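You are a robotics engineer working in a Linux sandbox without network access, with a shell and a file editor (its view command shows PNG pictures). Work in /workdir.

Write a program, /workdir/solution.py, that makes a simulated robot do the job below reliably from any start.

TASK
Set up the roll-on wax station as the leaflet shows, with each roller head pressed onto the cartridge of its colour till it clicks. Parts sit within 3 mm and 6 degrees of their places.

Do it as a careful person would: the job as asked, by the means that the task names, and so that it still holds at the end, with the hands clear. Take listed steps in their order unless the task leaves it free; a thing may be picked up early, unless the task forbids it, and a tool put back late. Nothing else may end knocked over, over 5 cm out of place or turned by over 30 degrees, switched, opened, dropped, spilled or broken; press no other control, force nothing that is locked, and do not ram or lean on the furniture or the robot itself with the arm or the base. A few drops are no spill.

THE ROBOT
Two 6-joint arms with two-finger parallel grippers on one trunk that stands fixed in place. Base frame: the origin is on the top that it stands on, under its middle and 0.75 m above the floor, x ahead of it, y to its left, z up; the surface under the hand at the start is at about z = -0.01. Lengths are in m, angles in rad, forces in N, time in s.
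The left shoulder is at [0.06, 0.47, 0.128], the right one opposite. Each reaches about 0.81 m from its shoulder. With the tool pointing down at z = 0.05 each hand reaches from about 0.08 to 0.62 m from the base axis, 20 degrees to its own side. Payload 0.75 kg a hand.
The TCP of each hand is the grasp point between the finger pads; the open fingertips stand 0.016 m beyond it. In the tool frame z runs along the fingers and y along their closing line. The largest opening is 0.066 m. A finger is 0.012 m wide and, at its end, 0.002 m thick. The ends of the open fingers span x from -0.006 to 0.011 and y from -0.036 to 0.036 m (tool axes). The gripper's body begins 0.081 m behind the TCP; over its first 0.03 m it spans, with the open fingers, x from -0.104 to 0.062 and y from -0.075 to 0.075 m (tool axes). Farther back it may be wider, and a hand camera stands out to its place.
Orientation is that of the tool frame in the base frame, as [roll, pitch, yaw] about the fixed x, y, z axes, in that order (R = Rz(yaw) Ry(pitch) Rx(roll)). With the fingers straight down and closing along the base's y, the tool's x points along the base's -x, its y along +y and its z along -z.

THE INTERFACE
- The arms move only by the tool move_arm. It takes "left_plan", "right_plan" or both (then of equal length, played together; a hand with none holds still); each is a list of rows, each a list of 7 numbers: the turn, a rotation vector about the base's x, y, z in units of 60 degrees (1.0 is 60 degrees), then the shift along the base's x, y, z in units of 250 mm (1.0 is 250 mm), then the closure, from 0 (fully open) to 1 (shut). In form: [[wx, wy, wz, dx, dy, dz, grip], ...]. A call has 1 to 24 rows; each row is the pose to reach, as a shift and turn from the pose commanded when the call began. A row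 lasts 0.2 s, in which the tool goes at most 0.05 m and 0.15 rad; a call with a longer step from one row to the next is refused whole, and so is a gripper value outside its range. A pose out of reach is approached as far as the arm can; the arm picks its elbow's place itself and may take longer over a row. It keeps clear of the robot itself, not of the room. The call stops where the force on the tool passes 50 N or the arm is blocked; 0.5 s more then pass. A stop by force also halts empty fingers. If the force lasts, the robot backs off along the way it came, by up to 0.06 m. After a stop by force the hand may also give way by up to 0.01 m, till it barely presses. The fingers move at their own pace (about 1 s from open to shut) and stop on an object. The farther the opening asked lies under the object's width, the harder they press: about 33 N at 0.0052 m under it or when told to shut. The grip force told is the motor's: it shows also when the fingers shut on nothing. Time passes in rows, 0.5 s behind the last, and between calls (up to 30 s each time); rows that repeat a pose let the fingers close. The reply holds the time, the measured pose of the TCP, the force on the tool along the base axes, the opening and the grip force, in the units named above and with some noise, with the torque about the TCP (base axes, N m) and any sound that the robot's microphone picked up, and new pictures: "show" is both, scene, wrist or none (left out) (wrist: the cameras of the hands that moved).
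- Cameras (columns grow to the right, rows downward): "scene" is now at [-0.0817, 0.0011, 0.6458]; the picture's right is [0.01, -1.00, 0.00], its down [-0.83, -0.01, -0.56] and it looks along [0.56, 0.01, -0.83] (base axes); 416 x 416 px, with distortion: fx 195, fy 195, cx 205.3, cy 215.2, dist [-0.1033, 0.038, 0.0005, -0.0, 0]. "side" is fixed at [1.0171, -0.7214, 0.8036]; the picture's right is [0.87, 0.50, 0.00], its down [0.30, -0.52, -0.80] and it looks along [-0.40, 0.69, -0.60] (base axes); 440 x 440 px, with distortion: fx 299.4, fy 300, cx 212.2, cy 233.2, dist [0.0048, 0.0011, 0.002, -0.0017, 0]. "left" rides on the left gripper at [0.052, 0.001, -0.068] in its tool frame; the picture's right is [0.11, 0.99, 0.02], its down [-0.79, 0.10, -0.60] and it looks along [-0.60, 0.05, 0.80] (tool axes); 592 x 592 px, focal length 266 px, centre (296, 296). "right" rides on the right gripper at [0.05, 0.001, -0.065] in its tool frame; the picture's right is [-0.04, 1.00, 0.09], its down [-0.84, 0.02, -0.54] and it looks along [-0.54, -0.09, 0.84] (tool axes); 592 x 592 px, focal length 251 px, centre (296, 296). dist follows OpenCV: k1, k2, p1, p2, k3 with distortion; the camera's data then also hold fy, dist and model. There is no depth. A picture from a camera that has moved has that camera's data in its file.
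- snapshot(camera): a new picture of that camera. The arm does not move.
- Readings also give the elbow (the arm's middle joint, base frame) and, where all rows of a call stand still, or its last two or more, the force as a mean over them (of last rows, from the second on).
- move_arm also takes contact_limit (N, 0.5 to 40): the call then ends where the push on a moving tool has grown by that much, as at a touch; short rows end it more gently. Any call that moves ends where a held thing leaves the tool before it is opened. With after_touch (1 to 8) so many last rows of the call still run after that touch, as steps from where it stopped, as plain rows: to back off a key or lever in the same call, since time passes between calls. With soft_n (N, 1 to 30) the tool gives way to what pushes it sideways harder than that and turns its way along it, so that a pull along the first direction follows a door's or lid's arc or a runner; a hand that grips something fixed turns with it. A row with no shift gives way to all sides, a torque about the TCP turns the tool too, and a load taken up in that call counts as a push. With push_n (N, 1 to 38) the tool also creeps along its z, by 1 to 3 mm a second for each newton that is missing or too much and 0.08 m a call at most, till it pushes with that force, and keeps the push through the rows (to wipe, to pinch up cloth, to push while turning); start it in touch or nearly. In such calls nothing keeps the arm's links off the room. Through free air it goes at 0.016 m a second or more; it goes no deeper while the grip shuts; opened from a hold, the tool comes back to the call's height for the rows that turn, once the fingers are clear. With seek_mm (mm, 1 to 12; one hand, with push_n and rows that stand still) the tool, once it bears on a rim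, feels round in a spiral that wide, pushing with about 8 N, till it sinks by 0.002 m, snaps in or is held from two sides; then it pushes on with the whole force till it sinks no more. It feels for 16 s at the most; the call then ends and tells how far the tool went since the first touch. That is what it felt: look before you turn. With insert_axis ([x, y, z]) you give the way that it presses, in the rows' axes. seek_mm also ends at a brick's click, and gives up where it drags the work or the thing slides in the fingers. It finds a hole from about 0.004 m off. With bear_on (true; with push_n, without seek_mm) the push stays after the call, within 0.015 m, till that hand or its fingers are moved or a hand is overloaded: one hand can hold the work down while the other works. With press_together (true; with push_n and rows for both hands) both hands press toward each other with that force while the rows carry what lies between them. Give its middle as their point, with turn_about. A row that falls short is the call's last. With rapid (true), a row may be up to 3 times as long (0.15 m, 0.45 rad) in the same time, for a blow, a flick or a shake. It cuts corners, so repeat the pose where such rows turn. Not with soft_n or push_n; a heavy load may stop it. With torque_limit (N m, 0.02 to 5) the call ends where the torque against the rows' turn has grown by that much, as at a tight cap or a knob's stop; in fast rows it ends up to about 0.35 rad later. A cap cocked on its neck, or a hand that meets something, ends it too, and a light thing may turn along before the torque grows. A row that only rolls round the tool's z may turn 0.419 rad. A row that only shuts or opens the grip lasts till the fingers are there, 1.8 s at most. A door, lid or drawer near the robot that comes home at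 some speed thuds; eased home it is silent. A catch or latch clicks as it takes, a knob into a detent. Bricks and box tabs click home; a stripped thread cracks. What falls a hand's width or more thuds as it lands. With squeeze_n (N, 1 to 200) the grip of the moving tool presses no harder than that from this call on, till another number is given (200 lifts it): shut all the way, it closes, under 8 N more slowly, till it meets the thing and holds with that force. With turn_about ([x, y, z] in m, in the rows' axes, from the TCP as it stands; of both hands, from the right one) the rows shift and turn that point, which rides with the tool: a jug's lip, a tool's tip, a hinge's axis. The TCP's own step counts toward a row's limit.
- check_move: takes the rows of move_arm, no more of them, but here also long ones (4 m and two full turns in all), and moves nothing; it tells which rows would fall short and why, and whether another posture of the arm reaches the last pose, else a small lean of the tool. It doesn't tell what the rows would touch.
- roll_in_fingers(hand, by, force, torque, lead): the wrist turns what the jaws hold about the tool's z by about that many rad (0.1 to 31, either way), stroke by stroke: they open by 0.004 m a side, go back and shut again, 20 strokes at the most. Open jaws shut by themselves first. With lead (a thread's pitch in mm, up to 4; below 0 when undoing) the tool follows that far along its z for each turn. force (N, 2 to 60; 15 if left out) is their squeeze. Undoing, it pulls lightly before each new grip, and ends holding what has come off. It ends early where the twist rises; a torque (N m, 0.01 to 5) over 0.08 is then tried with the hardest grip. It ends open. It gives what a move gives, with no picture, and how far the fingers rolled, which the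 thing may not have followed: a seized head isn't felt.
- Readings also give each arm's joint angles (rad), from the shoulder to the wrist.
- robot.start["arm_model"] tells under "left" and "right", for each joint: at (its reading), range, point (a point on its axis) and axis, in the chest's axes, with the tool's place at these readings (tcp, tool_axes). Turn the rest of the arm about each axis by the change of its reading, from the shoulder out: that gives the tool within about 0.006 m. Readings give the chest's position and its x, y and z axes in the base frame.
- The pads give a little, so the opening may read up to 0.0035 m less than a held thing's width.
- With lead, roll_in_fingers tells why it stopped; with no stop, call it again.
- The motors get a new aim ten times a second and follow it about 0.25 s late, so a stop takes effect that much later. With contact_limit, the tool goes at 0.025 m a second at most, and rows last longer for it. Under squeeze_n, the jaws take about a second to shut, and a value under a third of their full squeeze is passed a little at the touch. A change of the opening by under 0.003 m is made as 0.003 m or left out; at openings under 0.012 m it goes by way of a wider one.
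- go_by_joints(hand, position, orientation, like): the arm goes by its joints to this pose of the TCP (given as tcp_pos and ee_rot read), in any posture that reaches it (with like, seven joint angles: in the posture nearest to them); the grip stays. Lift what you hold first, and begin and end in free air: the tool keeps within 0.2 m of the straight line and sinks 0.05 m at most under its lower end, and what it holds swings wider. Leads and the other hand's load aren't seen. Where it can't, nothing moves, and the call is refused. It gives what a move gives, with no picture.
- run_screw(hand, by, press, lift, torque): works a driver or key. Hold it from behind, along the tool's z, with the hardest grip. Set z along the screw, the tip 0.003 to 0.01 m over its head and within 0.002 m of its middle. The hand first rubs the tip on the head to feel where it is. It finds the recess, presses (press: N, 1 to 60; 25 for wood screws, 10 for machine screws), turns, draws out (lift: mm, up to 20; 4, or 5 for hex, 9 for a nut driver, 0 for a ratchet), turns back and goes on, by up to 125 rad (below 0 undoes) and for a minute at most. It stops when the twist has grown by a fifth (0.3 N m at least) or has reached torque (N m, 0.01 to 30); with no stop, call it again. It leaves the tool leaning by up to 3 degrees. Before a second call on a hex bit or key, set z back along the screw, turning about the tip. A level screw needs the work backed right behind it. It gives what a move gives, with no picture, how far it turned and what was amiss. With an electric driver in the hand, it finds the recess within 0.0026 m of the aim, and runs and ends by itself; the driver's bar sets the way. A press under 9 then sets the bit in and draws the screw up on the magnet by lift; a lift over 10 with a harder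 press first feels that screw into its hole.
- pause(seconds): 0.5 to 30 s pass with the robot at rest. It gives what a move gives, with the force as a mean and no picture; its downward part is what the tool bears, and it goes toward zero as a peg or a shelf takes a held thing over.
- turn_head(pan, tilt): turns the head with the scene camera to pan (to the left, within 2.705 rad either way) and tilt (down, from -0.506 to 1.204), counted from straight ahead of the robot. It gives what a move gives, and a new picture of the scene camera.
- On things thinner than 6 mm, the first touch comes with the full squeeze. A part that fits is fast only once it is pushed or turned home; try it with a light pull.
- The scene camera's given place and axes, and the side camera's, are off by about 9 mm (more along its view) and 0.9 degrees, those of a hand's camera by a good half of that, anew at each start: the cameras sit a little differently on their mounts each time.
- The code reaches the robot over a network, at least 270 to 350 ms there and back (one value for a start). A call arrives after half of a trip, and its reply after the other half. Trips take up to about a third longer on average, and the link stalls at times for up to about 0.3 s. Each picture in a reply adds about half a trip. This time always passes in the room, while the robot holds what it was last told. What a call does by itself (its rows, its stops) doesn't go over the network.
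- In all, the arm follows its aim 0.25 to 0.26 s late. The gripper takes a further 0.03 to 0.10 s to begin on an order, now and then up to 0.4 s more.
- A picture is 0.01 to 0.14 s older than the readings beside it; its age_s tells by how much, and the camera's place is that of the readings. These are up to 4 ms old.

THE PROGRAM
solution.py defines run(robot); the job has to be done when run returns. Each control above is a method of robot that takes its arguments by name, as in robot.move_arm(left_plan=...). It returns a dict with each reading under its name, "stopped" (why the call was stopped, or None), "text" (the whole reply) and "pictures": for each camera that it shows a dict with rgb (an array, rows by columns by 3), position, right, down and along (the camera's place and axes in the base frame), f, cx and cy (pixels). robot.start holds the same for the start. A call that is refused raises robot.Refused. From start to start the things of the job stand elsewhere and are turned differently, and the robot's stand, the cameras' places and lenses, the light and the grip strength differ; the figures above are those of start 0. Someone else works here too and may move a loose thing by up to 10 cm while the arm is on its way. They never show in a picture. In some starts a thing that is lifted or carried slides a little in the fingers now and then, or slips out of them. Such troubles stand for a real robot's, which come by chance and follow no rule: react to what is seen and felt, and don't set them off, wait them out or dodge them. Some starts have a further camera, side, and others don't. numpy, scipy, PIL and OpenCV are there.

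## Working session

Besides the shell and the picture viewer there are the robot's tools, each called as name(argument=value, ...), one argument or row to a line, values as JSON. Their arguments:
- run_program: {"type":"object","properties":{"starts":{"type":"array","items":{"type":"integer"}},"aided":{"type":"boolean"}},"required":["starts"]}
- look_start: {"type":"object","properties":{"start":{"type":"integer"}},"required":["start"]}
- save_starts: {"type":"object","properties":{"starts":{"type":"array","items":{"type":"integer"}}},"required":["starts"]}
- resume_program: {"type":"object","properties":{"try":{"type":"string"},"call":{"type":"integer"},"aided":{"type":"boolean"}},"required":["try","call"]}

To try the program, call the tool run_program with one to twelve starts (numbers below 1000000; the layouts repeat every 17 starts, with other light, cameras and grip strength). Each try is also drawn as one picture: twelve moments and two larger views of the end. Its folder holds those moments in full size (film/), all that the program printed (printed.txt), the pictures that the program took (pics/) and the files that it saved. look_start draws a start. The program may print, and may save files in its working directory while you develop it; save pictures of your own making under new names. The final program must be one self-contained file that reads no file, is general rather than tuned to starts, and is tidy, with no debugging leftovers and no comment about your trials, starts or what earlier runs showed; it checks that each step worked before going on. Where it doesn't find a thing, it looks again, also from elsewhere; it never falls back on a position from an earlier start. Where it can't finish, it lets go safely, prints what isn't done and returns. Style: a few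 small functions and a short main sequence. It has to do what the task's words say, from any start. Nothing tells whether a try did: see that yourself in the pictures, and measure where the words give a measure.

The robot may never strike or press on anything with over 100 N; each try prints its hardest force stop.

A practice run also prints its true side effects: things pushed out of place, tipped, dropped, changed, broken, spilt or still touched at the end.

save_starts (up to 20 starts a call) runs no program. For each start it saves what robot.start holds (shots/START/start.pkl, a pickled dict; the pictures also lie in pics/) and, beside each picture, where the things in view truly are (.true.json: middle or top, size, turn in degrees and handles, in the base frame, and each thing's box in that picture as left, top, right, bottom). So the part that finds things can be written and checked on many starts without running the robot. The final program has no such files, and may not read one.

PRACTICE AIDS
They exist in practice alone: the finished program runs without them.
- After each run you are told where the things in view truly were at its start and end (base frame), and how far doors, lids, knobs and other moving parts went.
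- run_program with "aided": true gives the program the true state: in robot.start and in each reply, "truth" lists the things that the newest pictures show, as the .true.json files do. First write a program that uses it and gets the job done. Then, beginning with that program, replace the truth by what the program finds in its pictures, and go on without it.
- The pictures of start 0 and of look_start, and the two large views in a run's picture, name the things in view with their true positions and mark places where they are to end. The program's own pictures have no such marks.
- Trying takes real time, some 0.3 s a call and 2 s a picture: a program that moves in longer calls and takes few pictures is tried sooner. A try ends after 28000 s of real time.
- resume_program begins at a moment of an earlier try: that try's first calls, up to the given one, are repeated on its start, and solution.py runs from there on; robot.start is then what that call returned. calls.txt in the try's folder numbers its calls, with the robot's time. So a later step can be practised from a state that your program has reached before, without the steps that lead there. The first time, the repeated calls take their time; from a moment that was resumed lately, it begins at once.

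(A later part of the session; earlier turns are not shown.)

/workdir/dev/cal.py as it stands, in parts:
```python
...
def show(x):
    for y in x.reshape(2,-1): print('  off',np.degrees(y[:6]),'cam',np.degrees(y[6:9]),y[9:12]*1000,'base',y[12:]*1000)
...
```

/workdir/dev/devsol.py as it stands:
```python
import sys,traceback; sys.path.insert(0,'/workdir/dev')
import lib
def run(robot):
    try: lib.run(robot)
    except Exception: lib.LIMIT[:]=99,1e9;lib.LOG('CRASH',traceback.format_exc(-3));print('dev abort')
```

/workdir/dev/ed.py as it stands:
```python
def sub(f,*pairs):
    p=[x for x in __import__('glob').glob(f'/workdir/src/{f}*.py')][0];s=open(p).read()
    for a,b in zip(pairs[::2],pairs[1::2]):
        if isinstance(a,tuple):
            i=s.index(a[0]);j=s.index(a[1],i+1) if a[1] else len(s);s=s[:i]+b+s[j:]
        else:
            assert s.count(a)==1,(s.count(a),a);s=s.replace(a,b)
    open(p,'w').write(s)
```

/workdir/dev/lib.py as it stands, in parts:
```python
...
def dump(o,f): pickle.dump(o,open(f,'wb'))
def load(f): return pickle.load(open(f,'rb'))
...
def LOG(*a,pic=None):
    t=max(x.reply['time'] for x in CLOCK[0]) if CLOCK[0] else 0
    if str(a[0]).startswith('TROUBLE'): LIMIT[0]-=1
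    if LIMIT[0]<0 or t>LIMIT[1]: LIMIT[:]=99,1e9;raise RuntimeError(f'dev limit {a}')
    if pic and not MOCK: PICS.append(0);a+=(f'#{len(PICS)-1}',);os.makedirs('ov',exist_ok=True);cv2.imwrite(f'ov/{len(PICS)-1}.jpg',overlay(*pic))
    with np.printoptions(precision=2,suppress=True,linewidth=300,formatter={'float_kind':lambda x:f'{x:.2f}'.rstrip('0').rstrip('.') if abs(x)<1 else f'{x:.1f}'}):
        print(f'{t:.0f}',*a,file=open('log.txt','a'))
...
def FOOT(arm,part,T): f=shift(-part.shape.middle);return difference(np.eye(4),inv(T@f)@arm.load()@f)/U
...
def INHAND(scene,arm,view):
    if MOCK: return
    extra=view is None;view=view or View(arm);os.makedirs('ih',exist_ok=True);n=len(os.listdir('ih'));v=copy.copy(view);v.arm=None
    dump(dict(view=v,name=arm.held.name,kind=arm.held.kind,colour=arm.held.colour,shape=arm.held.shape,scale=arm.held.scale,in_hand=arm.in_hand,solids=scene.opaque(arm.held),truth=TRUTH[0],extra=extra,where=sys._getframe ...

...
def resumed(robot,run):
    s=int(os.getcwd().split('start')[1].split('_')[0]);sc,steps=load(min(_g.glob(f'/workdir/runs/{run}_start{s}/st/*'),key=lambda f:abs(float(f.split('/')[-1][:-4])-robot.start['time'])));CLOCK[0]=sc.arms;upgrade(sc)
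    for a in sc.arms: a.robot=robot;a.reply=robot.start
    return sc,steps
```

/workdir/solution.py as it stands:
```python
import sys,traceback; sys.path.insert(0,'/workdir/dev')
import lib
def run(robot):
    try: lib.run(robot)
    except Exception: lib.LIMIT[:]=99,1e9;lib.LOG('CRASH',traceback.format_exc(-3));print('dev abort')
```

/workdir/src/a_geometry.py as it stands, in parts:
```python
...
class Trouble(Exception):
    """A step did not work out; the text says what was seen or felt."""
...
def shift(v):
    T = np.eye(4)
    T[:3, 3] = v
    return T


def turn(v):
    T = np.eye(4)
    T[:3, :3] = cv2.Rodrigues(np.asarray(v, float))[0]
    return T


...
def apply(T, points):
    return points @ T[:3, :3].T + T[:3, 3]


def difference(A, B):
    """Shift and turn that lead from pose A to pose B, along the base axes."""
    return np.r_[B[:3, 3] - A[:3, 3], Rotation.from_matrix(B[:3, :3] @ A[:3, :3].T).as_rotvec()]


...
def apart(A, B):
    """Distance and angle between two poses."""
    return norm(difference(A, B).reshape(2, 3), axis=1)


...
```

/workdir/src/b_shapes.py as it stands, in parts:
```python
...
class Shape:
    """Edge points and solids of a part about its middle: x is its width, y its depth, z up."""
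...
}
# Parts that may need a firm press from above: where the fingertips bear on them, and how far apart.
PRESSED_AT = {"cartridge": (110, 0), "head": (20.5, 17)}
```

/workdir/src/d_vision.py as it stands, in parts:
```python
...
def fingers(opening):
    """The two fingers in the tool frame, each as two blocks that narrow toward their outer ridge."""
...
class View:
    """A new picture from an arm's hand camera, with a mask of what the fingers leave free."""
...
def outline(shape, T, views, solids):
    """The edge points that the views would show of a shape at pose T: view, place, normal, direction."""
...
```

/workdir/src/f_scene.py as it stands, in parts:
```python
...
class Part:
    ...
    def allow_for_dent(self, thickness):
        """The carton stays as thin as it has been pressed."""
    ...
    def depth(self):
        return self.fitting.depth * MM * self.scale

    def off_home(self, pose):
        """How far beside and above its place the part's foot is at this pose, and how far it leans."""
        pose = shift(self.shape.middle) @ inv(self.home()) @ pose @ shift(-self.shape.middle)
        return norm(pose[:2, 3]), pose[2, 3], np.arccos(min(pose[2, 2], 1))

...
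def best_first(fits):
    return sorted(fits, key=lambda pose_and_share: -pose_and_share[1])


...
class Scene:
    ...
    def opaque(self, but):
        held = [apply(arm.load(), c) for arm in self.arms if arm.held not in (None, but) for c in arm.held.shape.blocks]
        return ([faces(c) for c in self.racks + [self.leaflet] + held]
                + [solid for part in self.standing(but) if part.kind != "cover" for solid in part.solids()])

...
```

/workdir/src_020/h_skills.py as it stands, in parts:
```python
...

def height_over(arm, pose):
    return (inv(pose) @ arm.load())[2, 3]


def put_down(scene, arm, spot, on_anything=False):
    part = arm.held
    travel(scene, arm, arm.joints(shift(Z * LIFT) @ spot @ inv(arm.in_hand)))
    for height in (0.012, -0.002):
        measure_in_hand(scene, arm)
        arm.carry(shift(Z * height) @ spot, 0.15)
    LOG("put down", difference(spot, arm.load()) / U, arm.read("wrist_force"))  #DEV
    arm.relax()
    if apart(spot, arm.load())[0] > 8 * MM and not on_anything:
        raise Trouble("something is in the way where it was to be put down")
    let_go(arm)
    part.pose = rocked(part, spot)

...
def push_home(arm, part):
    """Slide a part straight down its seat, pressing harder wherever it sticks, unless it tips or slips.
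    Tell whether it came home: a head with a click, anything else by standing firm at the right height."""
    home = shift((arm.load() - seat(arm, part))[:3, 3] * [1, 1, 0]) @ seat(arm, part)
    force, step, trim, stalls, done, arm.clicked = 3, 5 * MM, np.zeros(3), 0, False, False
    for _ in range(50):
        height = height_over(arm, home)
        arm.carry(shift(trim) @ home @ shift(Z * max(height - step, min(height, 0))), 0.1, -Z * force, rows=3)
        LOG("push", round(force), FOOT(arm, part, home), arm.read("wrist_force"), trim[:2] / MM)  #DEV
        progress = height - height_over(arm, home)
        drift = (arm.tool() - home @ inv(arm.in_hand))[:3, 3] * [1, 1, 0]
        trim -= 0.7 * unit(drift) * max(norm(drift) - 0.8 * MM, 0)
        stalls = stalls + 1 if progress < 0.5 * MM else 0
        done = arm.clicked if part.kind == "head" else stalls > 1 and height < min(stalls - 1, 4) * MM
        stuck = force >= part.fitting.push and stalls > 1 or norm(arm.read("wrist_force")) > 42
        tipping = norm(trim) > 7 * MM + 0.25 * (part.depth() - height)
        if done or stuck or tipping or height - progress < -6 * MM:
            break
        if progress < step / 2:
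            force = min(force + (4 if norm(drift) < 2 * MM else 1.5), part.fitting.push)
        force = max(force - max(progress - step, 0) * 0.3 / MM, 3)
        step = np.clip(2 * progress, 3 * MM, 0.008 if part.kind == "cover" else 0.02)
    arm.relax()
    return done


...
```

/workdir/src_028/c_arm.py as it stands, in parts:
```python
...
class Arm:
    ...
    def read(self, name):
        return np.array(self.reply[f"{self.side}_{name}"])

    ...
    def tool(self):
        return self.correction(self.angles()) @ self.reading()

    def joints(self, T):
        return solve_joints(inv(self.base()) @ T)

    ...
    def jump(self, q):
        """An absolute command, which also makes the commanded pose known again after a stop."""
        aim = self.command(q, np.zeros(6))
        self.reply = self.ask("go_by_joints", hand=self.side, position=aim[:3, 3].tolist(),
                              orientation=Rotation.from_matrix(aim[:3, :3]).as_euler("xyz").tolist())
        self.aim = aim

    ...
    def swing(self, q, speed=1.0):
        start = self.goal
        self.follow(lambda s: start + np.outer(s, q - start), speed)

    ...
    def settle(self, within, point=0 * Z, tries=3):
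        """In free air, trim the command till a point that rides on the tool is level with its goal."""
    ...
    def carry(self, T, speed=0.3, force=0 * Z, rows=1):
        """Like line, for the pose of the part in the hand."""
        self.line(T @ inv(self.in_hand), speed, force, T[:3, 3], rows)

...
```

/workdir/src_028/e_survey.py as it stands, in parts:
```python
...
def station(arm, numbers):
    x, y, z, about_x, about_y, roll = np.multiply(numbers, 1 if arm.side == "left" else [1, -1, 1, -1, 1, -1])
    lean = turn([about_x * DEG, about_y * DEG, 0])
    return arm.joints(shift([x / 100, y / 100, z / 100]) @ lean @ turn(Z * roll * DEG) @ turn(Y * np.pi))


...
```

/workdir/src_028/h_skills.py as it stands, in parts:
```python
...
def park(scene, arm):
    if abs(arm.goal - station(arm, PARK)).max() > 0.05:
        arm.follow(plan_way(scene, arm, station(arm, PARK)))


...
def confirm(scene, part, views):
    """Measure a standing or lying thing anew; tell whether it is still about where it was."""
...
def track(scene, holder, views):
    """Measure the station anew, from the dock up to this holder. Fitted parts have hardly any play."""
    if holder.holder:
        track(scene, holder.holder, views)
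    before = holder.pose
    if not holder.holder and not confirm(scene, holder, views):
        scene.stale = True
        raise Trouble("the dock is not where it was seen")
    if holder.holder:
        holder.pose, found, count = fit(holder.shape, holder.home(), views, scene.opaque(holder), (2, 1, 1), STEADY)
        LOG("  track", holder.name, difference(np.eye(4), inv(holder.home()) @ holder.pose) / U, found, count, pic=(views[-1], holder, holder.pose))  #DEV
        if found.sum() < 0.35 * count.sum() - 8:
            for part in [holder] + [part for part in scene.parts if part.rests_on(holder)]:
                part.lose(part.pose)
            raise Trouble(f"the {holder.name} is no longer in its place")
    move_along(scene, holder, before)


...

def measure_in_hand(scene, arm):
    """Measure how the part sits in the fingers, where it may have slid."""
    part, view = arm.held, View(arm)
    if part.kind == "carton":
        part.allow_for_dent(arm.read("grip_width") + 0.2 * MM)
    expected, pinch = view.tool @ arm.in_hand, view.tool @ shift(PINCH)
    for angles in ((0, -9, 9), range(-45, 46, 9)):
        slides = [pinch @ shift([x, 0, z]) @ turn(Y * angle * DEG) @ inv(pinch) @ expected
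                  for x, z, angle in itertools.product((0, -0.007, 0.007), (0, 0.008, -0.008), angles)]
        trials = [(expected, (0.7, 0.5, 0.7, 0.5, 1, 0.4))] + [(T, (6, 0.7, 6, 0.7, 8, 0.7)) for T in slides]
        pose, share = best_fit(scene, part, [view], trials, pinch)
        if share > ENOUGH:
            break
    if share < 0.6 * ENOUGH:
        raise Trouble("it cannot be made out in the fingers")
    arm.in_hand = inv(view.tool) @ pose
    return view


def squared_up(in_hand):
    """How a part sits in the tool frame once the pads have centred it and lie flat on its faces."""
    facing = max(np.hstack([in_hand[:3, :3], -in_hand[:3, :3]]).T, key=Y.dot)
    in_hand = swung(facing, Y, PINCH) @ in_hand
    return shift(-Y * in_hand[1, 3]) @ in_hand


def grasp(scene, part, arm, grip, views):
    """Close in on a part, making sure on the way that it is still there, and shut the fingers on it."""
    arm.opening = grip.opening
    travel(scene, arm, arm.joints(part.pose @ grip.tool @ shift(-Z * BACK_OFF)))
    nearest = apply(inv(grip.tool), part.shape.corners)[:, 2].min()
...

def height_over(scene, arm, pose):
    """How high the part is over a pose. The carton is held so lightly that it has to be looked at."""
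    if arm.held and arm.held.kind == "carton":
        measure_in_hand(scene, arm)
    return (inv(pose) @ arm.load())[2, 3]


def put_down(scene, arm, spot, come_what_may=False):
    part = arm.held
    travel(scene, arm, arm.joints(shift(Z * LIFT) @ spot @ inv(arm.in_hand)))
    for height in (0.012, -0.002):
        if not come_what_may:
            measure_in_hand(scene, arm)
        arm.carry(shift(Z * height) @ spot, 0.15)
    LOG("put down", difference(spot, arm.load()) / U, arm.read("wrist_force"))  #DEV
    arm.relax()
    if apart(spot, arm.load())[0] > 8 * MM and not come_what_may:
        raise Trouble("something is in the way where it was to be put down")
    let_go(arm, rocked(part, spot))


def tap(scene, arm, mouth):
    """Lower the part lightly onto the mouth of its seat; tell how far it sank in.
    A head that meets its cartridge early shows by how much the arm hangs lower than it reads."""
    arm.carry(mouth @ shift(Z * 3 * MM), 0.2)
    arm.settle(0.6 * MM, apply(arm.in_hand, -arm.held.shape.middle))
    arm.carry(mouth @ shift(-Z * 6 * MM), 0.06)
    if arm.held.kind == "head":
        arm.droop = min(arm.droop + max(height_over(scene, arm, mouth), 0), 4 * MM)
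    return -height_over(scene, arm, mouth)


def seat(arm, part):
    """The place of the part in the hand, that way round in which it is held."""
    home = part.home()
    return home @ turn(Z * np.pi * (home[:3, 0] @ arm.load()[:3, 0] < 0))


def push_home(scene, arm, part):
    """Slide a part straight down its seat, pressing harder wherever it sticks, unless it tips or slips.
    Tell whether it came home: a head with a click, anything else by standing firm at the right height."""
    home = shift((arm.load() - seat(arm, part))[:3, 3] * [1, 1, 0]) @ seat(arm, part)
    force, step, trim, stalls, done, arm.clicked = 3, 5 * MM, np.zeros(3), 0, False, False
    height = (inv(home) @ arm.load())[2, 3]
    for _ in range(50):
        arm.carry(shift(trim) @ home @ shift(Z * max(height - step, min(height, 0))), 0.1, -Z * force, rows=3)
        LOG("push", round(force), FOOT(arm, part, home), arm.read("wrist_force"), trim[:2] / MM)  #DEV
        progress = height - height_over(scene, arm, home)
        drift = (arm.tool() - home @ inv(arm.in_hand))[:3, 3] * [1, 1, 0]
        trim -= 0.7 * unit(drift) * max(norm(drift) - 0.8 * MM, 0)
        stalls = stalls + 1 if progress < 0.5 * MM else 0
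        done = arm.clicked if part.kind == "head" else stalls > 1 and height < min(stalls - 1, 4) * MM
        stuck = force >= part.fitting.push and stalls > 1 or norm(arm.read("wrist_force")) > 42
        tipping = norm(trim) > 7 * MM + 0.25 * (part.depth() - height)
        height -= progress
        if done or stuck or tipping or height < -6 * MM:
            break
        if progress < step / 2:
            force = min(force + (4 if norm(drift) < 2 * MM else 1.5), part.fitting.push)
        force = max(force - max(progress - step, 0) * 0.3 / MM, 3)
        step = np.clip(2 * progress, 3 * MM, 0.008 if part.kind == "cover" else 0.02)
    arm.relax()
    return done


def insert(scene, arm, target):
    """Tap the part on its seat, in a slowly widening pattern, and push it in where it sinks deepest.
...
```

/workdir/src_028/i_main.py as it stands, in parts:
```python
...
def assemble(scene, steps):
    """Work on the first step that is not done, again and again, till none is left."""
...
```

```bash
cd /workdir/dev && python3 - <<'E'
from ed import sub
sub('h_',
('def measure_in_hand','def squared_up'),'''def measure_in_hand(scene, arm):
    """Measure how the part sits in the fingers, between which it may have slid and turned."""
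    def trial(pose, reaches, doubt, favour=0.0):
        pose, found, count = fit(part.close_up, pose, [view], solids, reaches, doubt, pinch)
        slip = norm(apart(pinch, pose @ inv(expected) @ pinch) / [MM, DEG])
        return pose, found[0] / (count[0] + 8) - 0.004 * min(slip, 25) + favour

    def slid(pose):
        x, z, angle = random.normal(0, [5 * MM, 9 * MM, 10 * DEG]) * random.choice([0.3, 0.7, 1.5])
        return pinch @ shift([x, 0, z]) @ turn(Y * angle) @ inv(pinch) @ pose

    part, view, solids = arm.held, View(arm), scene.opaque(arm.held)
    if part.kind == "carton":
        part.allow_for_dent(arm.read("grip_width") + 0.2 * MM)
    expected, pinch = view.tool @ arm.in_hand, view.tool @ shift(PINCH)
    INHAND(scene, arm, view)  #DEV
    fits = [trial(expected, (3, 2, 1, 1), (0.7, 0.5, 0.7, 0.5, 1, 0.4), 0.06)]
    for good in (0.88, 0.8, 0.7, 0.65, 0.6, 0.6, 0.55, 0.55):
        if best_first(fits)[0][1] < good:
            fits += [trial(slid(pose), (6, 4, 3, 2, 1, 1), (6, 0.4, 6, 0.4, 8, 0.4))
                     for pose, _ in (best_first(fits)[:4] * 40)[:40]]
    pose, share = best_first(fits)[0]
    LOG("  hand", part.name, difference(np.eye(4), inv(pinch) @ pose @ inv(expected) @ pinch) / U, f"{fits[0][1]:.2f} {share:.2f}", len(fits), pic=(view, part, pose))  #DEV
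    if share < 0.5 * ENOUGH:
        raise Trouble("it cannot be made out in the fingers")
    arm.in_hand = inv(view.tool) @ pose
    return view


''',
'''    if not holder.holder and not confirm(scene, holder, views):
''','''    in_sight = len(outline(holder.shape, before, views, scene.opaque(holder))[0]) > 5
    if not holder.holder and in_sight and not confirm(scene, holder, views):
''',
('def height_over','def put_down'),'''def height_over(arm, pose):
    return (inv(pose) @ arm.load())[2, 3]


def has_slipped(scene, arm):
    """Whether a tall part that seems to have sunk has rather given way in the fingers."""
    before = arm.in_hand
    if arm.held and arm.held.kind in TALL:
        measure_in_hand(scene, arm)
        if any(apart(before, arm.in_hand) > [4 * MM, 4 * DEG]):
            return True
    arm.in_hand = before
    return False


''',
('def tap','def seat'),'''def tap(scene, arm, mouth):
    """Lower the part lightly onto the mouth of its seat; tell how far it sank in.
    A head that meets its cartridge early shows by how much the arm hangs lower than it reads."""
    arm.carry(mouth @ shift(Z * 3 * MM), 0.2)
    LOG("  over", FOOT(arm, arm.held, mouth), JOINTS(arm))  #DEV
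    arm.settle(0.6 * MM, apply(arm.in_hand, -arm.held.shape.middle))
    LOG("  settled", FOOT(arm, arm.held, mouth), JOINTS(arm))  #DEV
    arm.carry(mouth @ shift(-Z * 6 * MM), 0.06)
    LOG("  down", FOOT(arm, arm.held, mouth), JOINTS(arm))  #DEV
    if arm.held.kind == "head":
        arm.droop = min(arm.droop + max(height_over(arm, mouth), 0), 4 * MM)
    return 0 if has_slipped(scene, arm) else -height_over(arm, mouth)


''',
'''    height = (inv(home) @ arm.load())[2, 3]
''','''    height = height_over(arm, home)
''',
'''        progress = height - height_over(scene, arm, home)
''','''        progress = height - height_over(arm, home)
        if progress > 1.5 * MM and height - progress > 4 * MM and has_slipped(scene, arm):
            break
''',
'''            measure_in_hand(scene, arm)
            _, height, lean = part.off_home(arm.load())
            if lean > 5 * DEG:
                raise Trouble("it tipped in the fingers when it was pushed")
            if height < max(part.depth() - 0.01, pushes * 2.5 * MM):
                return False
''','''            measure_in_hand(scene, arm)
            _, height, lean = part.off_home(arm.load())
            LOG("PUSHED", height / MM, lean / DEG)  #DEV
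            if lean > 5 * DEG and height > part.depth() - 0.02:
                raise Trouble("it tipped in the fingers when it was pushed")
            if height < max(part.depth() - (3 if part.kind == "cartridge" else 10) * MM, pushes * 2.5 * MM):
                return False
''')
sub('b_','''# Parts that may need''','''TALL = ("carton", "warmer", "cartridge")
# Parts that may need''')
s=open('lib.py').read()
s+='''
def JOINTS(arm): return (arm.joints(arm.tool())-arm.goal)/DEG,arm.heading,arm.bias/DEG
_up=upgrade
def upgrade(sc):
    _up(sc)
    for p in sc.parts+[sc.dock]:
        m=HEAD_OF[p.colour] if p.kind=='head' else p.kind;p.shape,p.close_up=Shape(m,p.scale,p.colour),Shape(m,p.scale,p.colour,7)
def JOINTS(arm): return ' '.join(str(np.round(x,2)) for x in ((arm.joints(arm.tool())-arm.goal)/DEG,arm.heading,arm.bias/DEG))
'''
open('lib.py','w').write(s)
E
cd ..; ls runs/028_start47/st runs/028_start49/st | tr '\n' ' '; grep -n " 42[45]\." runs/028_start47/calls.txt; grep " 205[6-9]\.\| 184[0-9]\.\| 185[0-9]\." runs/028_start49/calls.txt | head -20
```

```text
runs/028_start47/st: 123.4.pkl 215.5.pkl 287.4.pkl 359.5.pkl 425.4.pkl 538.5.pkl 597.4.pkl 666.1.pkl 675.0.pkl 683.9.pkl 692.7.pkl 701.6.pkl  runs/028_start49/st: 1098.2.pkl 1175.0.pkl 125.2.pkl 1260.6.pkl 1351.5.pkl 1499.4.pkl 1516.2.pkl 1677.3.pkl 1764.7.pkl 1840.5.pkl 2058.2.pkl 2247.8.pkl 2268.2.pkl 265.8.pkl 306.3.pkl 365.9.pkl 494.3.pkl 506.8.pkl 649.2.pkl 728.7.pkl 808.3.pkl 872.2.pkl 974.5.pkl 197:197 425.4 s move_arm
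198:198 425.8 s snapshot
824 1840.5 s move_arm
825 1840.9 s snapshot
826 1847.1 s move_arm
827 1850.7 s move_arm
828 1851.1 s snapshot
829 1857.0 s move_arm
830 1858.9 s move_arm
962 2058.2 s move_arm
963 2058.5 s snapshot
```

```bash
cd /workdir && sed -i 's/> \[4 \* MM, 4 \* DEG\]):/> [3 * MM, 4 * DEG]):/' src/h_skills.py && cat > dev/mkres.py <<'E'
import sys
run,dt=sys.argv[1:3]
open('/workdir/solution.py','w').write(f'''import sys,traceback; sys.path.insert(0,'/workdir/dev')
import lib
def run(robot):
    sc,steps=lib.resumed(robot,'{run}');lib.LIMIT[1]=robot.start['time']+{dt};lib.dump(0,'resumed.pkl')
    {sys.argv[3] if len(sys.argv)>3 else 'pass'}
    try: lib.assemble(sc,steps);[lib.park(sc,a) for a in sc.arms]
    except Exception: lib.LIMIT[:]=99,1e9;lib.LOG('CRASH',traceback.format_exc(-3));print('dev abort')
''')
E
python3 dev/mkres.py 028 260
```

```text
(no output)
```

resume_program(
  try="028_start47",
  call=197,
)

```text
start 47: the program ran to its end; ended at 701 s after 132 calls; force stops 0; side effects: none; picture: runs/032_start47/film.png
truly, at the start (base frame, m): wax strip carton middle [0.298, 0.344, 0.055], turned 86.0 degrees; roll-on warmer middle [0.501, 0.377, 0.055], turned -110.0 degrees; honey wax cartridge middle [0.431, -0.345, 0.06], turned -39.0 degrees; roller cover middle [0.322, 0.247, 0.034], turned -114.0 degrees; roll-on warmer middle [0.393, 0.257, 0.055], turned 174.0 degrees; rose wax cartridge middle [0.458, 0.125, 0.06], turned -169.0 degrees; roller cover middle [0.247, 0.246, 0.034], turned -94.0 degrees; roll-on warmer middle [0.452, 0.051, 0.055], turned 101.0 degrees; aloe wax cartridge middle [0.333, -0.356, 0.06], turned -82.0 degrees; roller cover middle [0.223, -0.028, 0.034], turned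 51.0 degrees; wide roller head middle [0.25, -0.433, 0.01], turned -19.0 degrees; medium roller head middle [0.282, -0.339, 0.023], turned 81.0 degrees; narrow roller head middle [0.29, -0.171, 0.023], turned 96.0 degrees; wax warmer dock middle [0.333, 0.007, 0.026], turned -94.0 degrees; wax kit board middle [0.333, 0.007, 0.01], turned -94.0 degrees
truly, at the end (base frame, m): wax strip carton middle [0.367, 0.005, 0.071], turned 86.0 degrees; roll-on warmer middle [0.317, 0.008, 0.071], turned 86.0 degrees; honey wax cartridge middle [0.323, 0.091, 0.091], turned 86.0 degrees; roller cover middle [0.321, 0.247, 0.034], turned -114.0 degrees; roll-on warmer middle [0.311, -0.075, 0.071], turned 86.0 degrees; rose wax cartridge middle [0.316, 0.008, 0.091], turned 86.0 degrees; roller cover middle [0.247, 0.245, 0.034], turned -94.0 degrees; roll-on warmer middle [0.322, 0.091, 0.071], turned 86.0 degrees; aloe wax cartridge middle [0.333, -0.356, 0.06], turned -82.0 degrees; roller cover middle [0.223, -0.028, 0.034], turned 51.0 degrees; wide roller head middle [0.25, -0.433, 0.01], turned -19.0 degrees; medium roller head middle [0.282, -0.34, 0.023], turned 81.0 degrees; narrow roller head middle [0.29, -0.171, 0.023], turned 96.0 degrees; wax warmer dock middle [0.333, 0.007, 0.026], turned -94.0 degrees; wax kit board middle [0.333, 0.007, 0.01], turned -94.0 degrees; wax station leaflet middle [0.599, -0.009, 0.132], turned -93.0 degrees
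The yellow cartridge: it has not come home in its place.
dev abort
```

```bash
cd /workdir && grep -v "fit dock" runs/029_start47*/log.txt | cut -c1-170 | head -90
```

```text
grep: runs/029_start47*/log.txt: No such file or directory
```

```bash
cd /workdir && grep -v "fit dock" runs/032_start47*/log.txt | cut -c1-150 | sed 's/yellow //; s/pink //; s/  */ /g' | head -90
```

```text
425 ===== cartridge right direct cost 4.1 width 0.023 tilt [36.0 35.9]
447 fit cartridge [0.13 -0.44 0.17 0.05 -0.05 -0.03] 0.80 0.80 [56.0] #0
447 fit cartridge [-0.43 -0.19 -0.05 0.02 -0.07 -0.68] 0.80 0.80 [84.0 56.0] #1
451 at grip [0.43 0.36 0.53 0.35 -0.1 0.16]
453 gripped 0.0221 0.0231 22.4 [0.05 -0.07 0.04 0.17 -0.01 0.03]
456 hand cartridge [-0.42 -0.39 -0.08 0.11 -0.61 -0.26] 0.71 0.71 81 #2
465 hand cartridge [-0.06 0.09 -0.1 -0.05 0.11 0.07] 0.75 0.75 81 #3
465 track warmer [-0 0.11 -0 -0 0 0.01] [4.9] [5.0] #5
468 over [-1 -1.5 0.93 -0.25 -0.27 0.36] [ 0.07 0.59 -0.71 0.2 0.54 -0.15] [ 1. -1. 1. 1. -1. -1.] [0. 0. 0. 0. 0. 0.]
472 settled [-1.2 0.96 3.0 0.14 0.23 -0] [-0.03 0.06 -0.02 0.03 -0.29 -0.12] [ 0.66 0.32 -1. -1. 1. 1. ] [-0.01 -0.16 0.13 -0.05 -0.07 
474 down [-0.19 -0.63 -4.3 -0.01 0.12 0.2] [-0. -0.08 -0.14 0.16 0.17 -0.18] [ 0.62 -1. 1. 1. -1. -1. ] [-0.01 -0.16 0.13 -0.05 -0.0
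474 hand cartridge [-0.1 0 0.1 0.05 -0.16 -0.02] 0.74 0.74 81 #6
474 TAP cartridge 0 [0 0] [-0.19 -0.63 -4.3 -0.01 0.12 0.2] [3.1 5.9 2.5] droop 0.0 0.0221 21.5
477 push 3 [-1.4 0.42 76.8 0.07 0.4 0.2] [1.4 2.4 7.4] [0 0]
479 push 7 [-1.1 0.1 76.6 0.07 0.4 0.2] [1.5 2.2 12.1] [0 0]
480 push 11 [1.0 -1.3 76.4 -0.17 0.01 0.37] [1.2 2.0 14.7] [0 0]
482 push 15 [2.2 -1.6 75.8 -0.14 -0.16 0.32] [2.0 5.0 17.8] [0.57 0.32]
484 push 16 [2.6 -1.7 75.6 -0.3 -0.68 0.56] [0.5 1.0 16.8] [1.5 1.2]
486 push 18 [2.8 -1.5 75.5 -0.31 -0.74 0.54] [-1.0 -3.2 17.0] [2.2 1.7]
487 push 20 [3.8 -1.4 75.2 -0.55 -0.89 0.52] [-1.7 -1.3 19.9] [2.8 2.2]
489 push 21 [3.8 -1.2 75.1 -0.56 -0.94 0.52] [-2.7 -4.4 20.1] [3.3 3.2]
490 push 22 [4.2 -1.4 73.9 -0.69 -1.3 0.44] [-2.7 -4.8 21.6] [3.6 4.1]
492 push 26 [10.9 -1.1 60.4 -1.4 -3.2 0.21] [0.7 -0.5 22.7] [3.9 4.8]
492 hand cartridge [-8.9 0.17 -11.7 0.09 -6.2 -0.64] 0.35 0.62 161 #7
495 hand cartridge [-0.27 0.1 -0.35 0.04 -0.59 -0.09] 0.71 0.71 81 #8
495 PUSHED 75.40172941586113 3.4737564266913514
516 track warmer [-0.71 -0.25 0.06 -0.06 -0 -0.06] [37.8 46.6 27.9] [42.0 56.0 30.0] #10
516 fit cartridge [6.7 0.83 75.6 -0.73 3.5 -0.68] 0.39 0.80 [70.0 62.4 58.0] #11
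516 IN PLACE cartridge [3.5 0.17 75.7 -0.73 3.5 -0.68] 0.8
516 TROUBLE cartridge it has not come home in its place
522 ===== PRESS cartridge left direct 0
534 fit cartridge [0.09 -0.83 -0.09 0.02 0.01 0.01] 0.83 0.83 [34.0] #12
548 push 3 [3.0 -0.41 77.4 0.38 -0.75 -0.47] [2.6 -3.7 6.3] [0 0]
550 push 4 [2.4 -0.3 77.3 0.2 -0.58 -0.4] [-1.9 2.0 4.3] [0.69 0.48]
552 push 8 [2.0 -1.4 77.1 -0.02 -0.46 -0.44] [1.5 -2.5 11.2] [1.1 0.8]
554 push 12 [0.52 -2.8 76.5 -0.3 -0.18 -0.5] [-1.5 -0.7 16.6] [1.8 1.1]
555 push 14 [0.24 -2.9 76.5 -0.3 -0.06 -0.5] [-1.7 -0.9 17.5] [2.9 1.0]
557 push 16 [0.27 -2.3 76.5 -0.3 -0.06 -0.5] [-1.3 0.8 16.3] [4.2 0.91]
558 push 17 [-0.77 0.11 76.4 -0.34 -0 -0.29] [-2.5 1.1 16.4] [5.0 0.85]
560 push 21 [-2.1 1.2 76.0 -0.27 0.11 -0.4] [1.5 -1.2 25.7] [4.9 0.73]
562 push 22 [-4.3 2.2 75.6 -0.16 0.46 -0.21] [1.2 -0.1 23.7] [4.2 -0.17]
564 push 24 [-4.6 1.7 75.6 -0.32 0.51 0.22] [0 2.6 26.1] [2.8 -2.0]
565 push 26 [-4.2 1.6 75.5 -0.32 0.51 0.27] [-1.5 5.6 23.8] [1.5 -4.0]
567 push 27 [-0.92 -1.4 74.9 -0.3 0.56 0.12] [-2.8 3.4 25.0] [0.29 -5.6]
569 push 31 [-0.84 -5.4 70.0 -0.92 1.0 -0.19] [0.5 -0.4 30.2] [0.57 -5.6]
570 push 30 [0.07 -3.9 61.7 -0.78 0.85 -0.44] [0.1 -1.1 30.9] [2.7 -5.1]
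573 push 30 [-2.2 1.2 48.0 -0.57 0.7 0.08] [1.5 -0.5 31.4] [4.1 -4.3]
575 push 30 [-3.5 0.93 28.8 -0.56 0.78 0.26] [1.2 0.4 31.2] [3.0 -4.6]
578 push 30 [-4.4 -0.54 8.8 -0.94 1.1 0.46] [-0.7 4.4 30.6] [2.0 -5.4]
580 push 30 [-4.8 -0.63 2.3 -0.97 1.3 0.22] [0.6 5.6 37.9] [1.3 -6.4]
581 push 32 [-4.8 -0.25 2.3 -0.91 1.3 0.23] [1.2 5.5 40.7] [0.53 -7.3]
583 push 33 [-5.3 -0.04 2.2 -0.84 1.4 0.65] [1.6 5.7 46.1] [-0.36 -8.3]
609 track warmer [-0.02 -0.29 0.17 0.02 0.01 0.12] [24.1 37.3 34.0] [28.4 43.0 37.2] #14
609 fit cartridge [0.69 1.1 0.07 -0 0.04 -0.3] 0.77 0.77 [46.2 43.8 53.0] #15
609 IN PLACE cartridge [0.66 1.1 0.07 -0 0.04 -0.3] 0.77
609 ===== cartridge left direct cost 3.1 width 0.023 tilt [18.4 18.1]
618 fit cartridge [-0.46 -0.38 0.04 -0.01 -0.01 0.27] 0.80 0.80 [57.0] #16
618 fit cartridge [-0.2 -0.22 0.15 0.03 -0 -0.22] 0.79 0.79 [57.0 57.0] #17
625 at grip [0.51 0.25 0.12 -0.05 0.02 0.01]
627 gripped 0.0221 0.0231 22.0 [0.23 0.45 0.01 0.04 0.14 -0.07]
629 hand cartridge [0.14 0.23 0.16 0.3 -0.19 -0.14] 0.56 0.56 241 #18
640 hand cartridge [0.17 -0.21 0.32 -0.17 0.06 0.13] 0.78 0.78 81 #19
640 track warmer [0.25 0.06 0.04 -0 0.01 -0.24] [19.7] [21.0] #21
643 over [0.34 -0.79 3.5 0.01 -0.05 0.07] [-0.09 -0.11 0.1 0.02 -0.05 -0.16] [-0.11 -1. 1. -1. -1. 1. ] [0. 0. 0. 0. 0. 0.]
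647 settled [-0.7 -0.05 2.5 -0.02 0.13 0.01] [ 0.01 -0.02 0.11 0.06 0.02 0.01] [ 0.1 -1. -1. 0.05 1. -0.23] [ 0.04 -0. -0.13 -0.02 0
649 down [0.05 0.76 -4.0 0.32 -0.16 0.08] [-0.03 -0.25 0.05 0.17 -0.13 -0.07] [ 0.15 -1. 1. -0.62 -1. 1. ] [ 0.04 -0. -0.13 -0.02 0.14
649 hand cartridge [-0.04 0 0.12 -0.24 -0.12 0.11] 0.72 0.72 81 #22
649 TAP cartridge 0 [0 0] [0.05 0.76 -4.0 0.32 -0.16 0.08] [4.4 -6.2 2.3] droop 0.0 0.0221 21.8
652 push 3 [1.1 1.3 75.9 0.42 -0.39 0.02] [0.2 -2.5 8.7] [0 0]
654 push 7 [-2.7 -1.2 71.3 -0.23 0.53 -0.06] [-1.4 2.3 7.0] [0 0]
654 hand cartridge [-0.13 0.13 -0.13 -0.19 -0.4 0.08] 0.70 0.70 121 #23
657 push 7 [-1.0 -0.06 63.8 0 0.02 0] [2.6 -2.0 9.1] [0.45 -0.86]
657 hand cartridge [-0.13 0.14 -0.12 -0.08 -0.18 0.05] 0.71 0.71 81 #24
660 push 7 [-0.5 0.68 56.8 0.47 -0.43 -0.04] [2.1 -3.0 8.9] [0.53 -1.1]
660 hand cartridge [-0.07 0.16 -0.14 -0.19 -0.17 0.05] 0.70 0.70 121 #25
663 push 11 [-1.5 -0.83 38.3 -0.29 0.56 -0.27] [1.5 -2.0 9.7] [0.66 -1.5]
663 hand cartridge [-0.13 0.09 -0.23 -0.01 -0.12 0.03] 0.67 0.67 121 #26
668 push 9 [-0.8 -1.1 16.5 -0.37 0.43 -0.09] [-0.6 0.1 9.4] [0.66 -1.5]
668 hand cartridge [-0.22 0.11 -0.19 -0.01 -0.06 0.02] 0.61 0.61 161 #27
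672 push 9 [-0.75 -1.1 0.37 -0.39 0.46 0.04] [0.9 -1.2 12.2] [0.66 -1.5]
673 push 9 [-0.44 -1.1 0.37 -0.39 0.34 0.04] [0.5 -0.1 11.3] [0.66 -1.5]
675 push 13 [-0.79 -1.1 0.27 -0.32 0.35 -0.11] [1.1 -2.3 14.9] [0.66 -1.5]
700 CRASH Traceback (most recent call last):
 File "/workdir/src/h_skills.py", line 49, in confirm
 pose, share = best_fit(scene, part, views, trials, shift(part.pose[:3, 3]))
 ~~~~~~~~^^^^^^^^^^^^^^^^^^^^^^^^^^^^^^^^^^^^^^^^^^^^^^^^^^^^^
 File "/workdir/src/h_skills.py", line 42, in best_fit
 LOG(" fit", part.name, difference(np.eye(4), inv(about) @ pose @ inv(trials[0][0]) @ about) / U, f"{fits[0][1]:.2f} {share:.2f}", count, pic=(vie
 ~~~^^^^^^^^^^^^^^^^^^^^^^^^^^^^^^^^^^^^^^^^^^^^^^^^^^^^^^^^^^^^^^^^^^^^^^^^^^^^^^^^^^^^^^^^^^^^^^^^^^^^^^^^^^^^^^^^^^^^^^^^^^^^^^^^^^^^^^^^^^^^^^^
 File "/workdir/dev/lib.py", line 14, in LOG
```

```bash
cd /workdir && sed -i "s/lib.LOG('CRASH',traceback.format_exc(-3))/lib.LOG('CRASH',traceback.format_exc(-3) if 'dev limit' not in traceback.format_exc(0) else 'dev limit')/" dev/mkres.py dev/devsol.py && python3 dev/mkres.py 028 110
```

```text
(no output)
```

resume_program(
  try="028_start49",
  call=824,
)

```text
start 49: the program ran to its end; ended at 1952 s after 68 calls; force stops 0; side effects: wax cover0 is still touched; picture: runs/033_start49/film.png
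truly, at the start (base frame, m): wax strip carton middle [0.295, 0.264, 0.052], turned 87.0 degrees; roll-on warmer middle [0.416, 0.226, 0.052], turned 19.0 degrees; honey wax cartridge middle [0.431, -0.43, 0.056], turned 74.0 degrees; roller cover middle [0.319, 0.168, 0.031], turned -137.0 degrees; roll-on warmer middle [0.486, 0.283, 0.052], turned 129.0 degrees; rose wax cartridge middle [0.316, -0.418, 0.056], turned -139.0 degrees; roller cover middle [0.248, 0.168, 0.031], turned -93.0 degrees; roll-on warmer middle [0.45, 0.028, 0.052], turned -85.0 degrees; aloe wax cartridge middle [0.436, -0.177, 0.056], turned -115.0 degrees; roller cover middle [0.18, 0.028, 0.028], turned 153.0 degrees; wide roller head middle [0.285, -0.222, 0.02], turned -103.0 degrees; medium roller head middle [0.238, -0.496, 0.008], turned -17.0 degrees; narrow roller head middle [0.29, -0.313, 0.02], turned -97.0 degrees; wax warmer dock middle [0.335, -0.059, 0.024], turned -93.0 degrees; wax kit board middle [0.335, -0.059, 0.008], turned -93.0 degrees; wax station leaflet middle [0.603, -0.11, 0.13], turned -92.0 degrees
truly, at the end (base frame, m): wax strip carton middle [0.368, -0.06, 0.066], turned 87.0 degrees; roll-on warmer middle [0.32, -0.059, 0.066], turned -93.0 degrees; honey wax cartridge middle [0.323, 0.021, 0.086], turned 87.0 degrees; roller cover middle [0.322, -0.061, 0.174], turned -93.0 degrees; roll-on warmer middle [0.323, 0.021, 0.066], turned 87.0 degrees; rose wax cartridge middle [0.32, -0.059, 0.086], turned -93.0 degrees; roller cover middle [0.269, 0.173, 0.031], turned -64.0 degrees; roll-on warmer middle [0.316, -0.137, 0.066], turned -93.0 degrees; aloe wax cartridge middle [0.317, -0.137, 0.086], turned -92.0 degrees; roller cover middle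 [0.316, -0.137, 0.139], turned -92.0 degrees; wide roller head middle [0.323, 0.021, 0.145], turned -93.0 degrees; medium roller head middle [0.32, -0.059, 0.145], turned 87.0 degrees; narrow roller head middle [0.317, -0.137, 0.145], turned -92.0 degrees; wax warmer dock middle [0.335, -0.059, 0.024], turned -93.0 degrees; wax kit board middle [0.335, -0.059, 0.008], turned -93.0 degrees; wax station leaflet middle [0.603, -0.11, 0.13], turned -92.0 degrees
dev abort
```

```bash
cd /workdir && cat > dev/show.sh <<'E'
#!/bin/bash
# show.sh [run|-] t0 t1
r=$1; [ "$r" = "-" ] && r=$(ls /workdir/runs | tail -1); echo $r
awk -v a=${2:-0} -v b=${3:-99999} '$1>=a && $1<=b' /workdir/runs/$r*/log.txt | grep -v "fit dock" | sed 's/yellow //; s/pink //; s/green //; s/  */ /g; s/\[ /[/g; s/\.0\]/]/g' | cut -c1-${W:-170}
E
chmod +x dev/show.sh; dev/show.sh - | grep -v "track\|TAP"
```

```text
033_start49
1840 ===== cover left direct cost 2.7 width 0.028 tilt [29.9 30.1]
1858 fit cover [-0.5 -0.06 0.19 0 0.02 0.22] 0.82 0.82 [53] #0
1858 fit cover [0.18 0.27 0.09 0.04 0.03 -0.14] 0.85 0.85 [63.0 53] #1
1870 at grip [1.2 0.26 0.02 0.14 0.02 0.02]
1872 gripped 0.0281 0.0279 16.1 [1.2 0.26 0.02 0.14 0.02 0.02]
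1874 hand cover [0.01 0.01 -0.19 0.05 0.23 -0.01] 0.76 0.76 81 #2
1880 hand cover [1.0 0.08 0.15 -0 -1.9 0.02] 0.69 0.69 121 #3
1884 over [-0.91 -3.7 4.7 -0.43 -0.08 -0.64] [0.21 0.8 -1.71 0.12 0.95 0.68] [-1. 1. 1. 1. -1. 1.] [0. 0. 0. 0. 0. 0.]
1888 settled [-2.0 -3.2 6.5 -0.47 0.5 -0.1] [0.14 0.29 -1. 0.01 0.1 0.24] [-1. -1. 1. -0.98 -1. -1. ] [-0.12 -0.5 0.5 -0.01 -0.5 -0.34]
1890 down [-2.4 -1.9 2.1 -0.44 0.85 -0.02] [0.08 -0.1 -1.1 -0.13 0.27 0.03] [-1. -1. 1. -1. -1. 1.] [-0.12 -0.5 0.5 -0.01 -0.5 -0.34]
1891 hand cover [-0.02 -0.04 -0.06 0.02 -0.01 0.08] 0.78 0.78 81 #6
1894 over [-1.4 -2.2 3.2 -0.25 0.14 -0.15] [0.08 0.43 -0.71 0.03 0.1 0.24] [-1. -0.73 1. 1. -1. -1. ] [-0.12 -0.5 0.5 -0.01 -0.5 -0.34]
1898 settled [-1.2 -2.0 5.2 -0.29 0.25 -0.14] [0.09 0.24 -0.74 0.02 0.19 0.21] [-1. -1. 1. 0.08 -1. -1. ] [-0.2 -0.5 0.5 -0.03 -0.5 -0.5 ]
1900 down [-3.2 -1.8 2.2 -0.6 0.75 0.1] [-0.08 0.03 -1.37 0.2 0.31 -0.3 ] [-1. -1. 1. -1. -1. 1.] [-0.2 -0.5 0.5 -0.03 -0.5 -0.5 ]
1901 hand cover [0 -0.01 -0.03 0.02 -0.05 0.05] 0.80 0.80 41 #9
1903 over [-3.6 -1.2 7.5 -0.4 0.48 -0.31] [-0.09 0.48 -1.52 0.02 0.46 0.11] [-1. 0.54 1. 0.7 -1. 1. ] [-0.2 -0.5 0.5 -0.03 -0.5 -0.5 ]
1907 settled [-2.5 -2.2 5.3 -0.34 0.4 0] [0.03 0.39 -0.97 0.05 0.07 0.01] [-0.44 -1. 1. -0.87 -1. -0.17] [-0.2 -0.5 0.5 -0.01 -0.5 -0.5 ]
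1909 down [-2.8 -2.0 2.3 -0.56 0.94 0.1] [0.03 -0.18 -0.96 -0.01 0.03 -0.1 ] [-0.45 -1. 1. -1. -1. 1. ] [-0.2 -0.5 0.5 -0.01 -0.5 -0.5 ]
1911 hand cover [0.01 0 -0.01 0.04 0.03 0.04] 0.80 0.80 41 #12
1913 over [-2.1 -2.4 5.7 -0.43 0.27 -0.11] [0.02 0.41 -1.13 0.17 0.28 0.08] [-0.8 -1. 1. -0.34 -1. 1. ] [-0.2 -0.5 0.5 -0.01 -0.5 -0.5 ]
1917 settled [-0.62 -1.3 5.2 -0.04 -0.03 -0.19] [0.09 0.44 -1.18 0. 0.79 0.07] [-1. -1. 1. 0.01 -1. -1. ] [-0.24 -0.5 0.5 -0.08 -0.5 -0.5 ]
1919 down [-3.2 -2.4 2.2 -0.33 0.88 0.22] [0.08 0.13 -1.49 -0.1 0.38 -0.29] [-1. -1. 1. -1. -1. 1.] [-0.24 -0.5 0.5 -0.08 -0.5 -0.5 ]
1921 push 3 [-2.6 0.13 32.1 0.09 0.36 -0.14] [-3.6 6.9 3.6] [0 0]
1922 push 4 [-2.3 0.36 31.9 0.1 0.36 -0.13] [2.7 -3.3 10] [0.06 0.98]
1924 push 5 [-0.67 0.48 31.7 0.18 0.27 -0.3] [2.7 -5.7 4.9] [0.21 1.8]
1926 hand cover [-0.08 -0.04 0.02 0.04 -0.35 -0] 0.79 0.79 81 #15
1926 PUSHED 34.869352782780524 0.9214216722893693
1928 hand cover [0.09 0.02 -0.12 0.06 -0.08 0.04] 0.80 0.80 81 #16
1930 over [-1.6 -1.8 4.8 -0.07 0.25 0.07] [0.09 0.4 -0.96 -0.05 0.31 -0.08] [-1. 1. 1. 1. -1. 0.88] [-0.24 -0.5 0.5 -0.08 -0.5 -0.5 ]
1934 settled [-3.0 -1.3 5.7 -0.22 0.55 -0.16] [0.02 0.34 -0.93 -0.19 0.05 0.17] [-0.99 -1. 1. 1. -1. -1. ] [-0.28 -0.5 0.5 -0.03 -0.5 -0.5 ]
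1936 down [-3.2 -1.2 2.2 -0.56 0.94 -0.27] [-0.02 -0.1 -1.08 -0.14 0.15 0.23] [-1. -1. 1. -1. -1. 1.] [-0.28 -0.5 0.5 -0.03 -0.5 -0.5 ]
1938 hand cover [-0.06 0.01 0 0.07 -0.04 0.03] 0.78 0.78 81 #19
1940 over [-3.2 -0.08 5.9 -0.29 0.57 -0.45] [-0.08 0.21 -0.72 -0.24 -0.02 0.4 ] [0.6 -1. 1. -0.01 -1. 1. ] [-0.28 -0.5 0.5 -0.03 -0.5 -0.5 ]
1944 settled [-1.3 -1.3 5.1 -0.18 0.31 -0.09] [0.07 0.15 -0.56 -0.08 0.09 0.14] [-0.34 -0.36 1. 1. -1. -1. ] [-0.25 -0.5 0.5 0.1 -0.5 -0.5 ]
1946 down [-3.3 -1.9 2.0 -0.46 0.85 -0.07] [0.02 0.11 -1.43 -0.09 0.37 -0.01] [-0.34 -1. 1. -1. -1. 1. ] [-0.25 -0.5 0.5 0.1 -0.5 -0.5 ]
1948 push 3 [-1.9 0.11 32.3 -0.13 0.57 -0.37] [-3.3 6.8 3.1] [0 0]
1950 push 5 [-0.91 0.05 32.4 0.13 0 -0.03] [-0.5 1.2 3.6] [0.08 0.42]
1951 CRASH dev limit
```

```bash
cd /workdir && cat > solution.py <<'E'
import sys,traceback; sys.path.insert(0,'/workdir/dev')
import lib
from lib import *
def run(robot):
    sc,steps=lib.resumed(robot,'028')
    for a in sc.arms:
        for k in range(2):
            for n in ((33,45,25,0,0,0),PARK):
                a.swing(station(a,n));LOG(a.side,k,difference(a.pose(a.goal),a.tool())/U,JOINTS(a))
            a.jump(a.goal);LOG('jump',difference(a.pose(a.goal),a.tool())/U)
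    lib.LIMIT[1]=max(a.reply['time'] for a in sc.arms)+70
    try: lib.assemble(sc,steps)
    except RuntimeError: pass
E
```

```text
(no output)
```

resume_program(
  try="028_start49",
  call=824,
)

```text
start 49: the program ran to its end; ended at 1942 s after 56 calls; force stops 0; side effects: none; picture: runs/034_start49/film.png
truly, at the start (base frame, m): wax strip carton middle [0.295, 0.264, 0.052], turned 87.0 degrees; roll-on warmer middle [0.416, 0.226, 0.052], turned 19.0 degrees; honey wax cartridge middle [0.431, -0.43, 0.056], turned 74.0 degrees; roller cover middle [0.319, 0.168, 0.031], turned -137.0 degrees; roll-on warmer middle [0.486, 0.283, 0.052], turned 129.0 degrees; rose wax cartridge middle [0.316, -0.418, 0.056], turned -139.0 degrees; roller cover middle [0.248, 0.168, 0.031], turned -93.0 degrees; roll-on warmer middle [0.45, 0.028, 0.052], turned -85.0 degrees; aloe wax cartridge middle [0.436, -0.177, 0.056], turned -115.0 degrees; roller cover middle [0.18, 0.028, 0.028], turned 153.0 degrees; wide roller head middle [0.285, -0.222, 0.02], turned -103.0 degrees; medium roller head middle [0.238, -0.496, 0.008], turned -17.0 degrees; narrow roller head middle [0.29, -0.313, 0.02], turned -97.0 degrees; wax warmer dock middle [0.335, -0.059, 0.024], turned -93.0 degrees; wax kit board middle [0.335, -0.059, 0.008], turned -93.0 degrees; wax station leaflet middle [0.603, -0.11, 0.13], turned -92.0 degrees
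truly, at the end (base frame, m): wax strip carton middle [0.368, -0.06, 0.066], turned 87.0 degrees; roll-on warmer middle [0.32, -0.058, 0.066], turned -93.0 degrees; honey wax cartridge middle [0.323, 0.021, 0.086], turned 87.0 degrees; roller cover middle [0.319, -0.059, 0.139], turned -93.0 degrees; roll-on warmer middle [0.323, 0.021, 0.066], turned 87.0 degrees; rose wax cartridge middle [0.319, -0.058, 0.086], turned -93.0 degrees; roller cover middle [0.269, 0.173, 0.031], turned -64.0 degrees; roll-on warmer middle [0.316, -0.137, 0.066], turned -93.0 degrees; aloe wax cartridge middle [0.317, -0.137, 0.086], turned -92.0 degrees; roller cover middle [0.316, -0.137, 0.139], turned -92.0 degrees; wide roller head middle [0.323, 0.021, 0.145], turned -93.0 degrees; medium roller head middle [0.319, -0.058, 0.145], turned 87.0 degrees; narrow roller head middle [0.317, -0.137, 0.145], turned -92.0 degrees; wax warmer dock middle [0.335, -0.059, 0.024], turned -93.0 degrees; wax kit board middle [0.335, -0.059, 0.008], turned -93.0 degrees; wax station leaflet middle [0.603, -0.11, 0.13], turned -92.0 degrees
```

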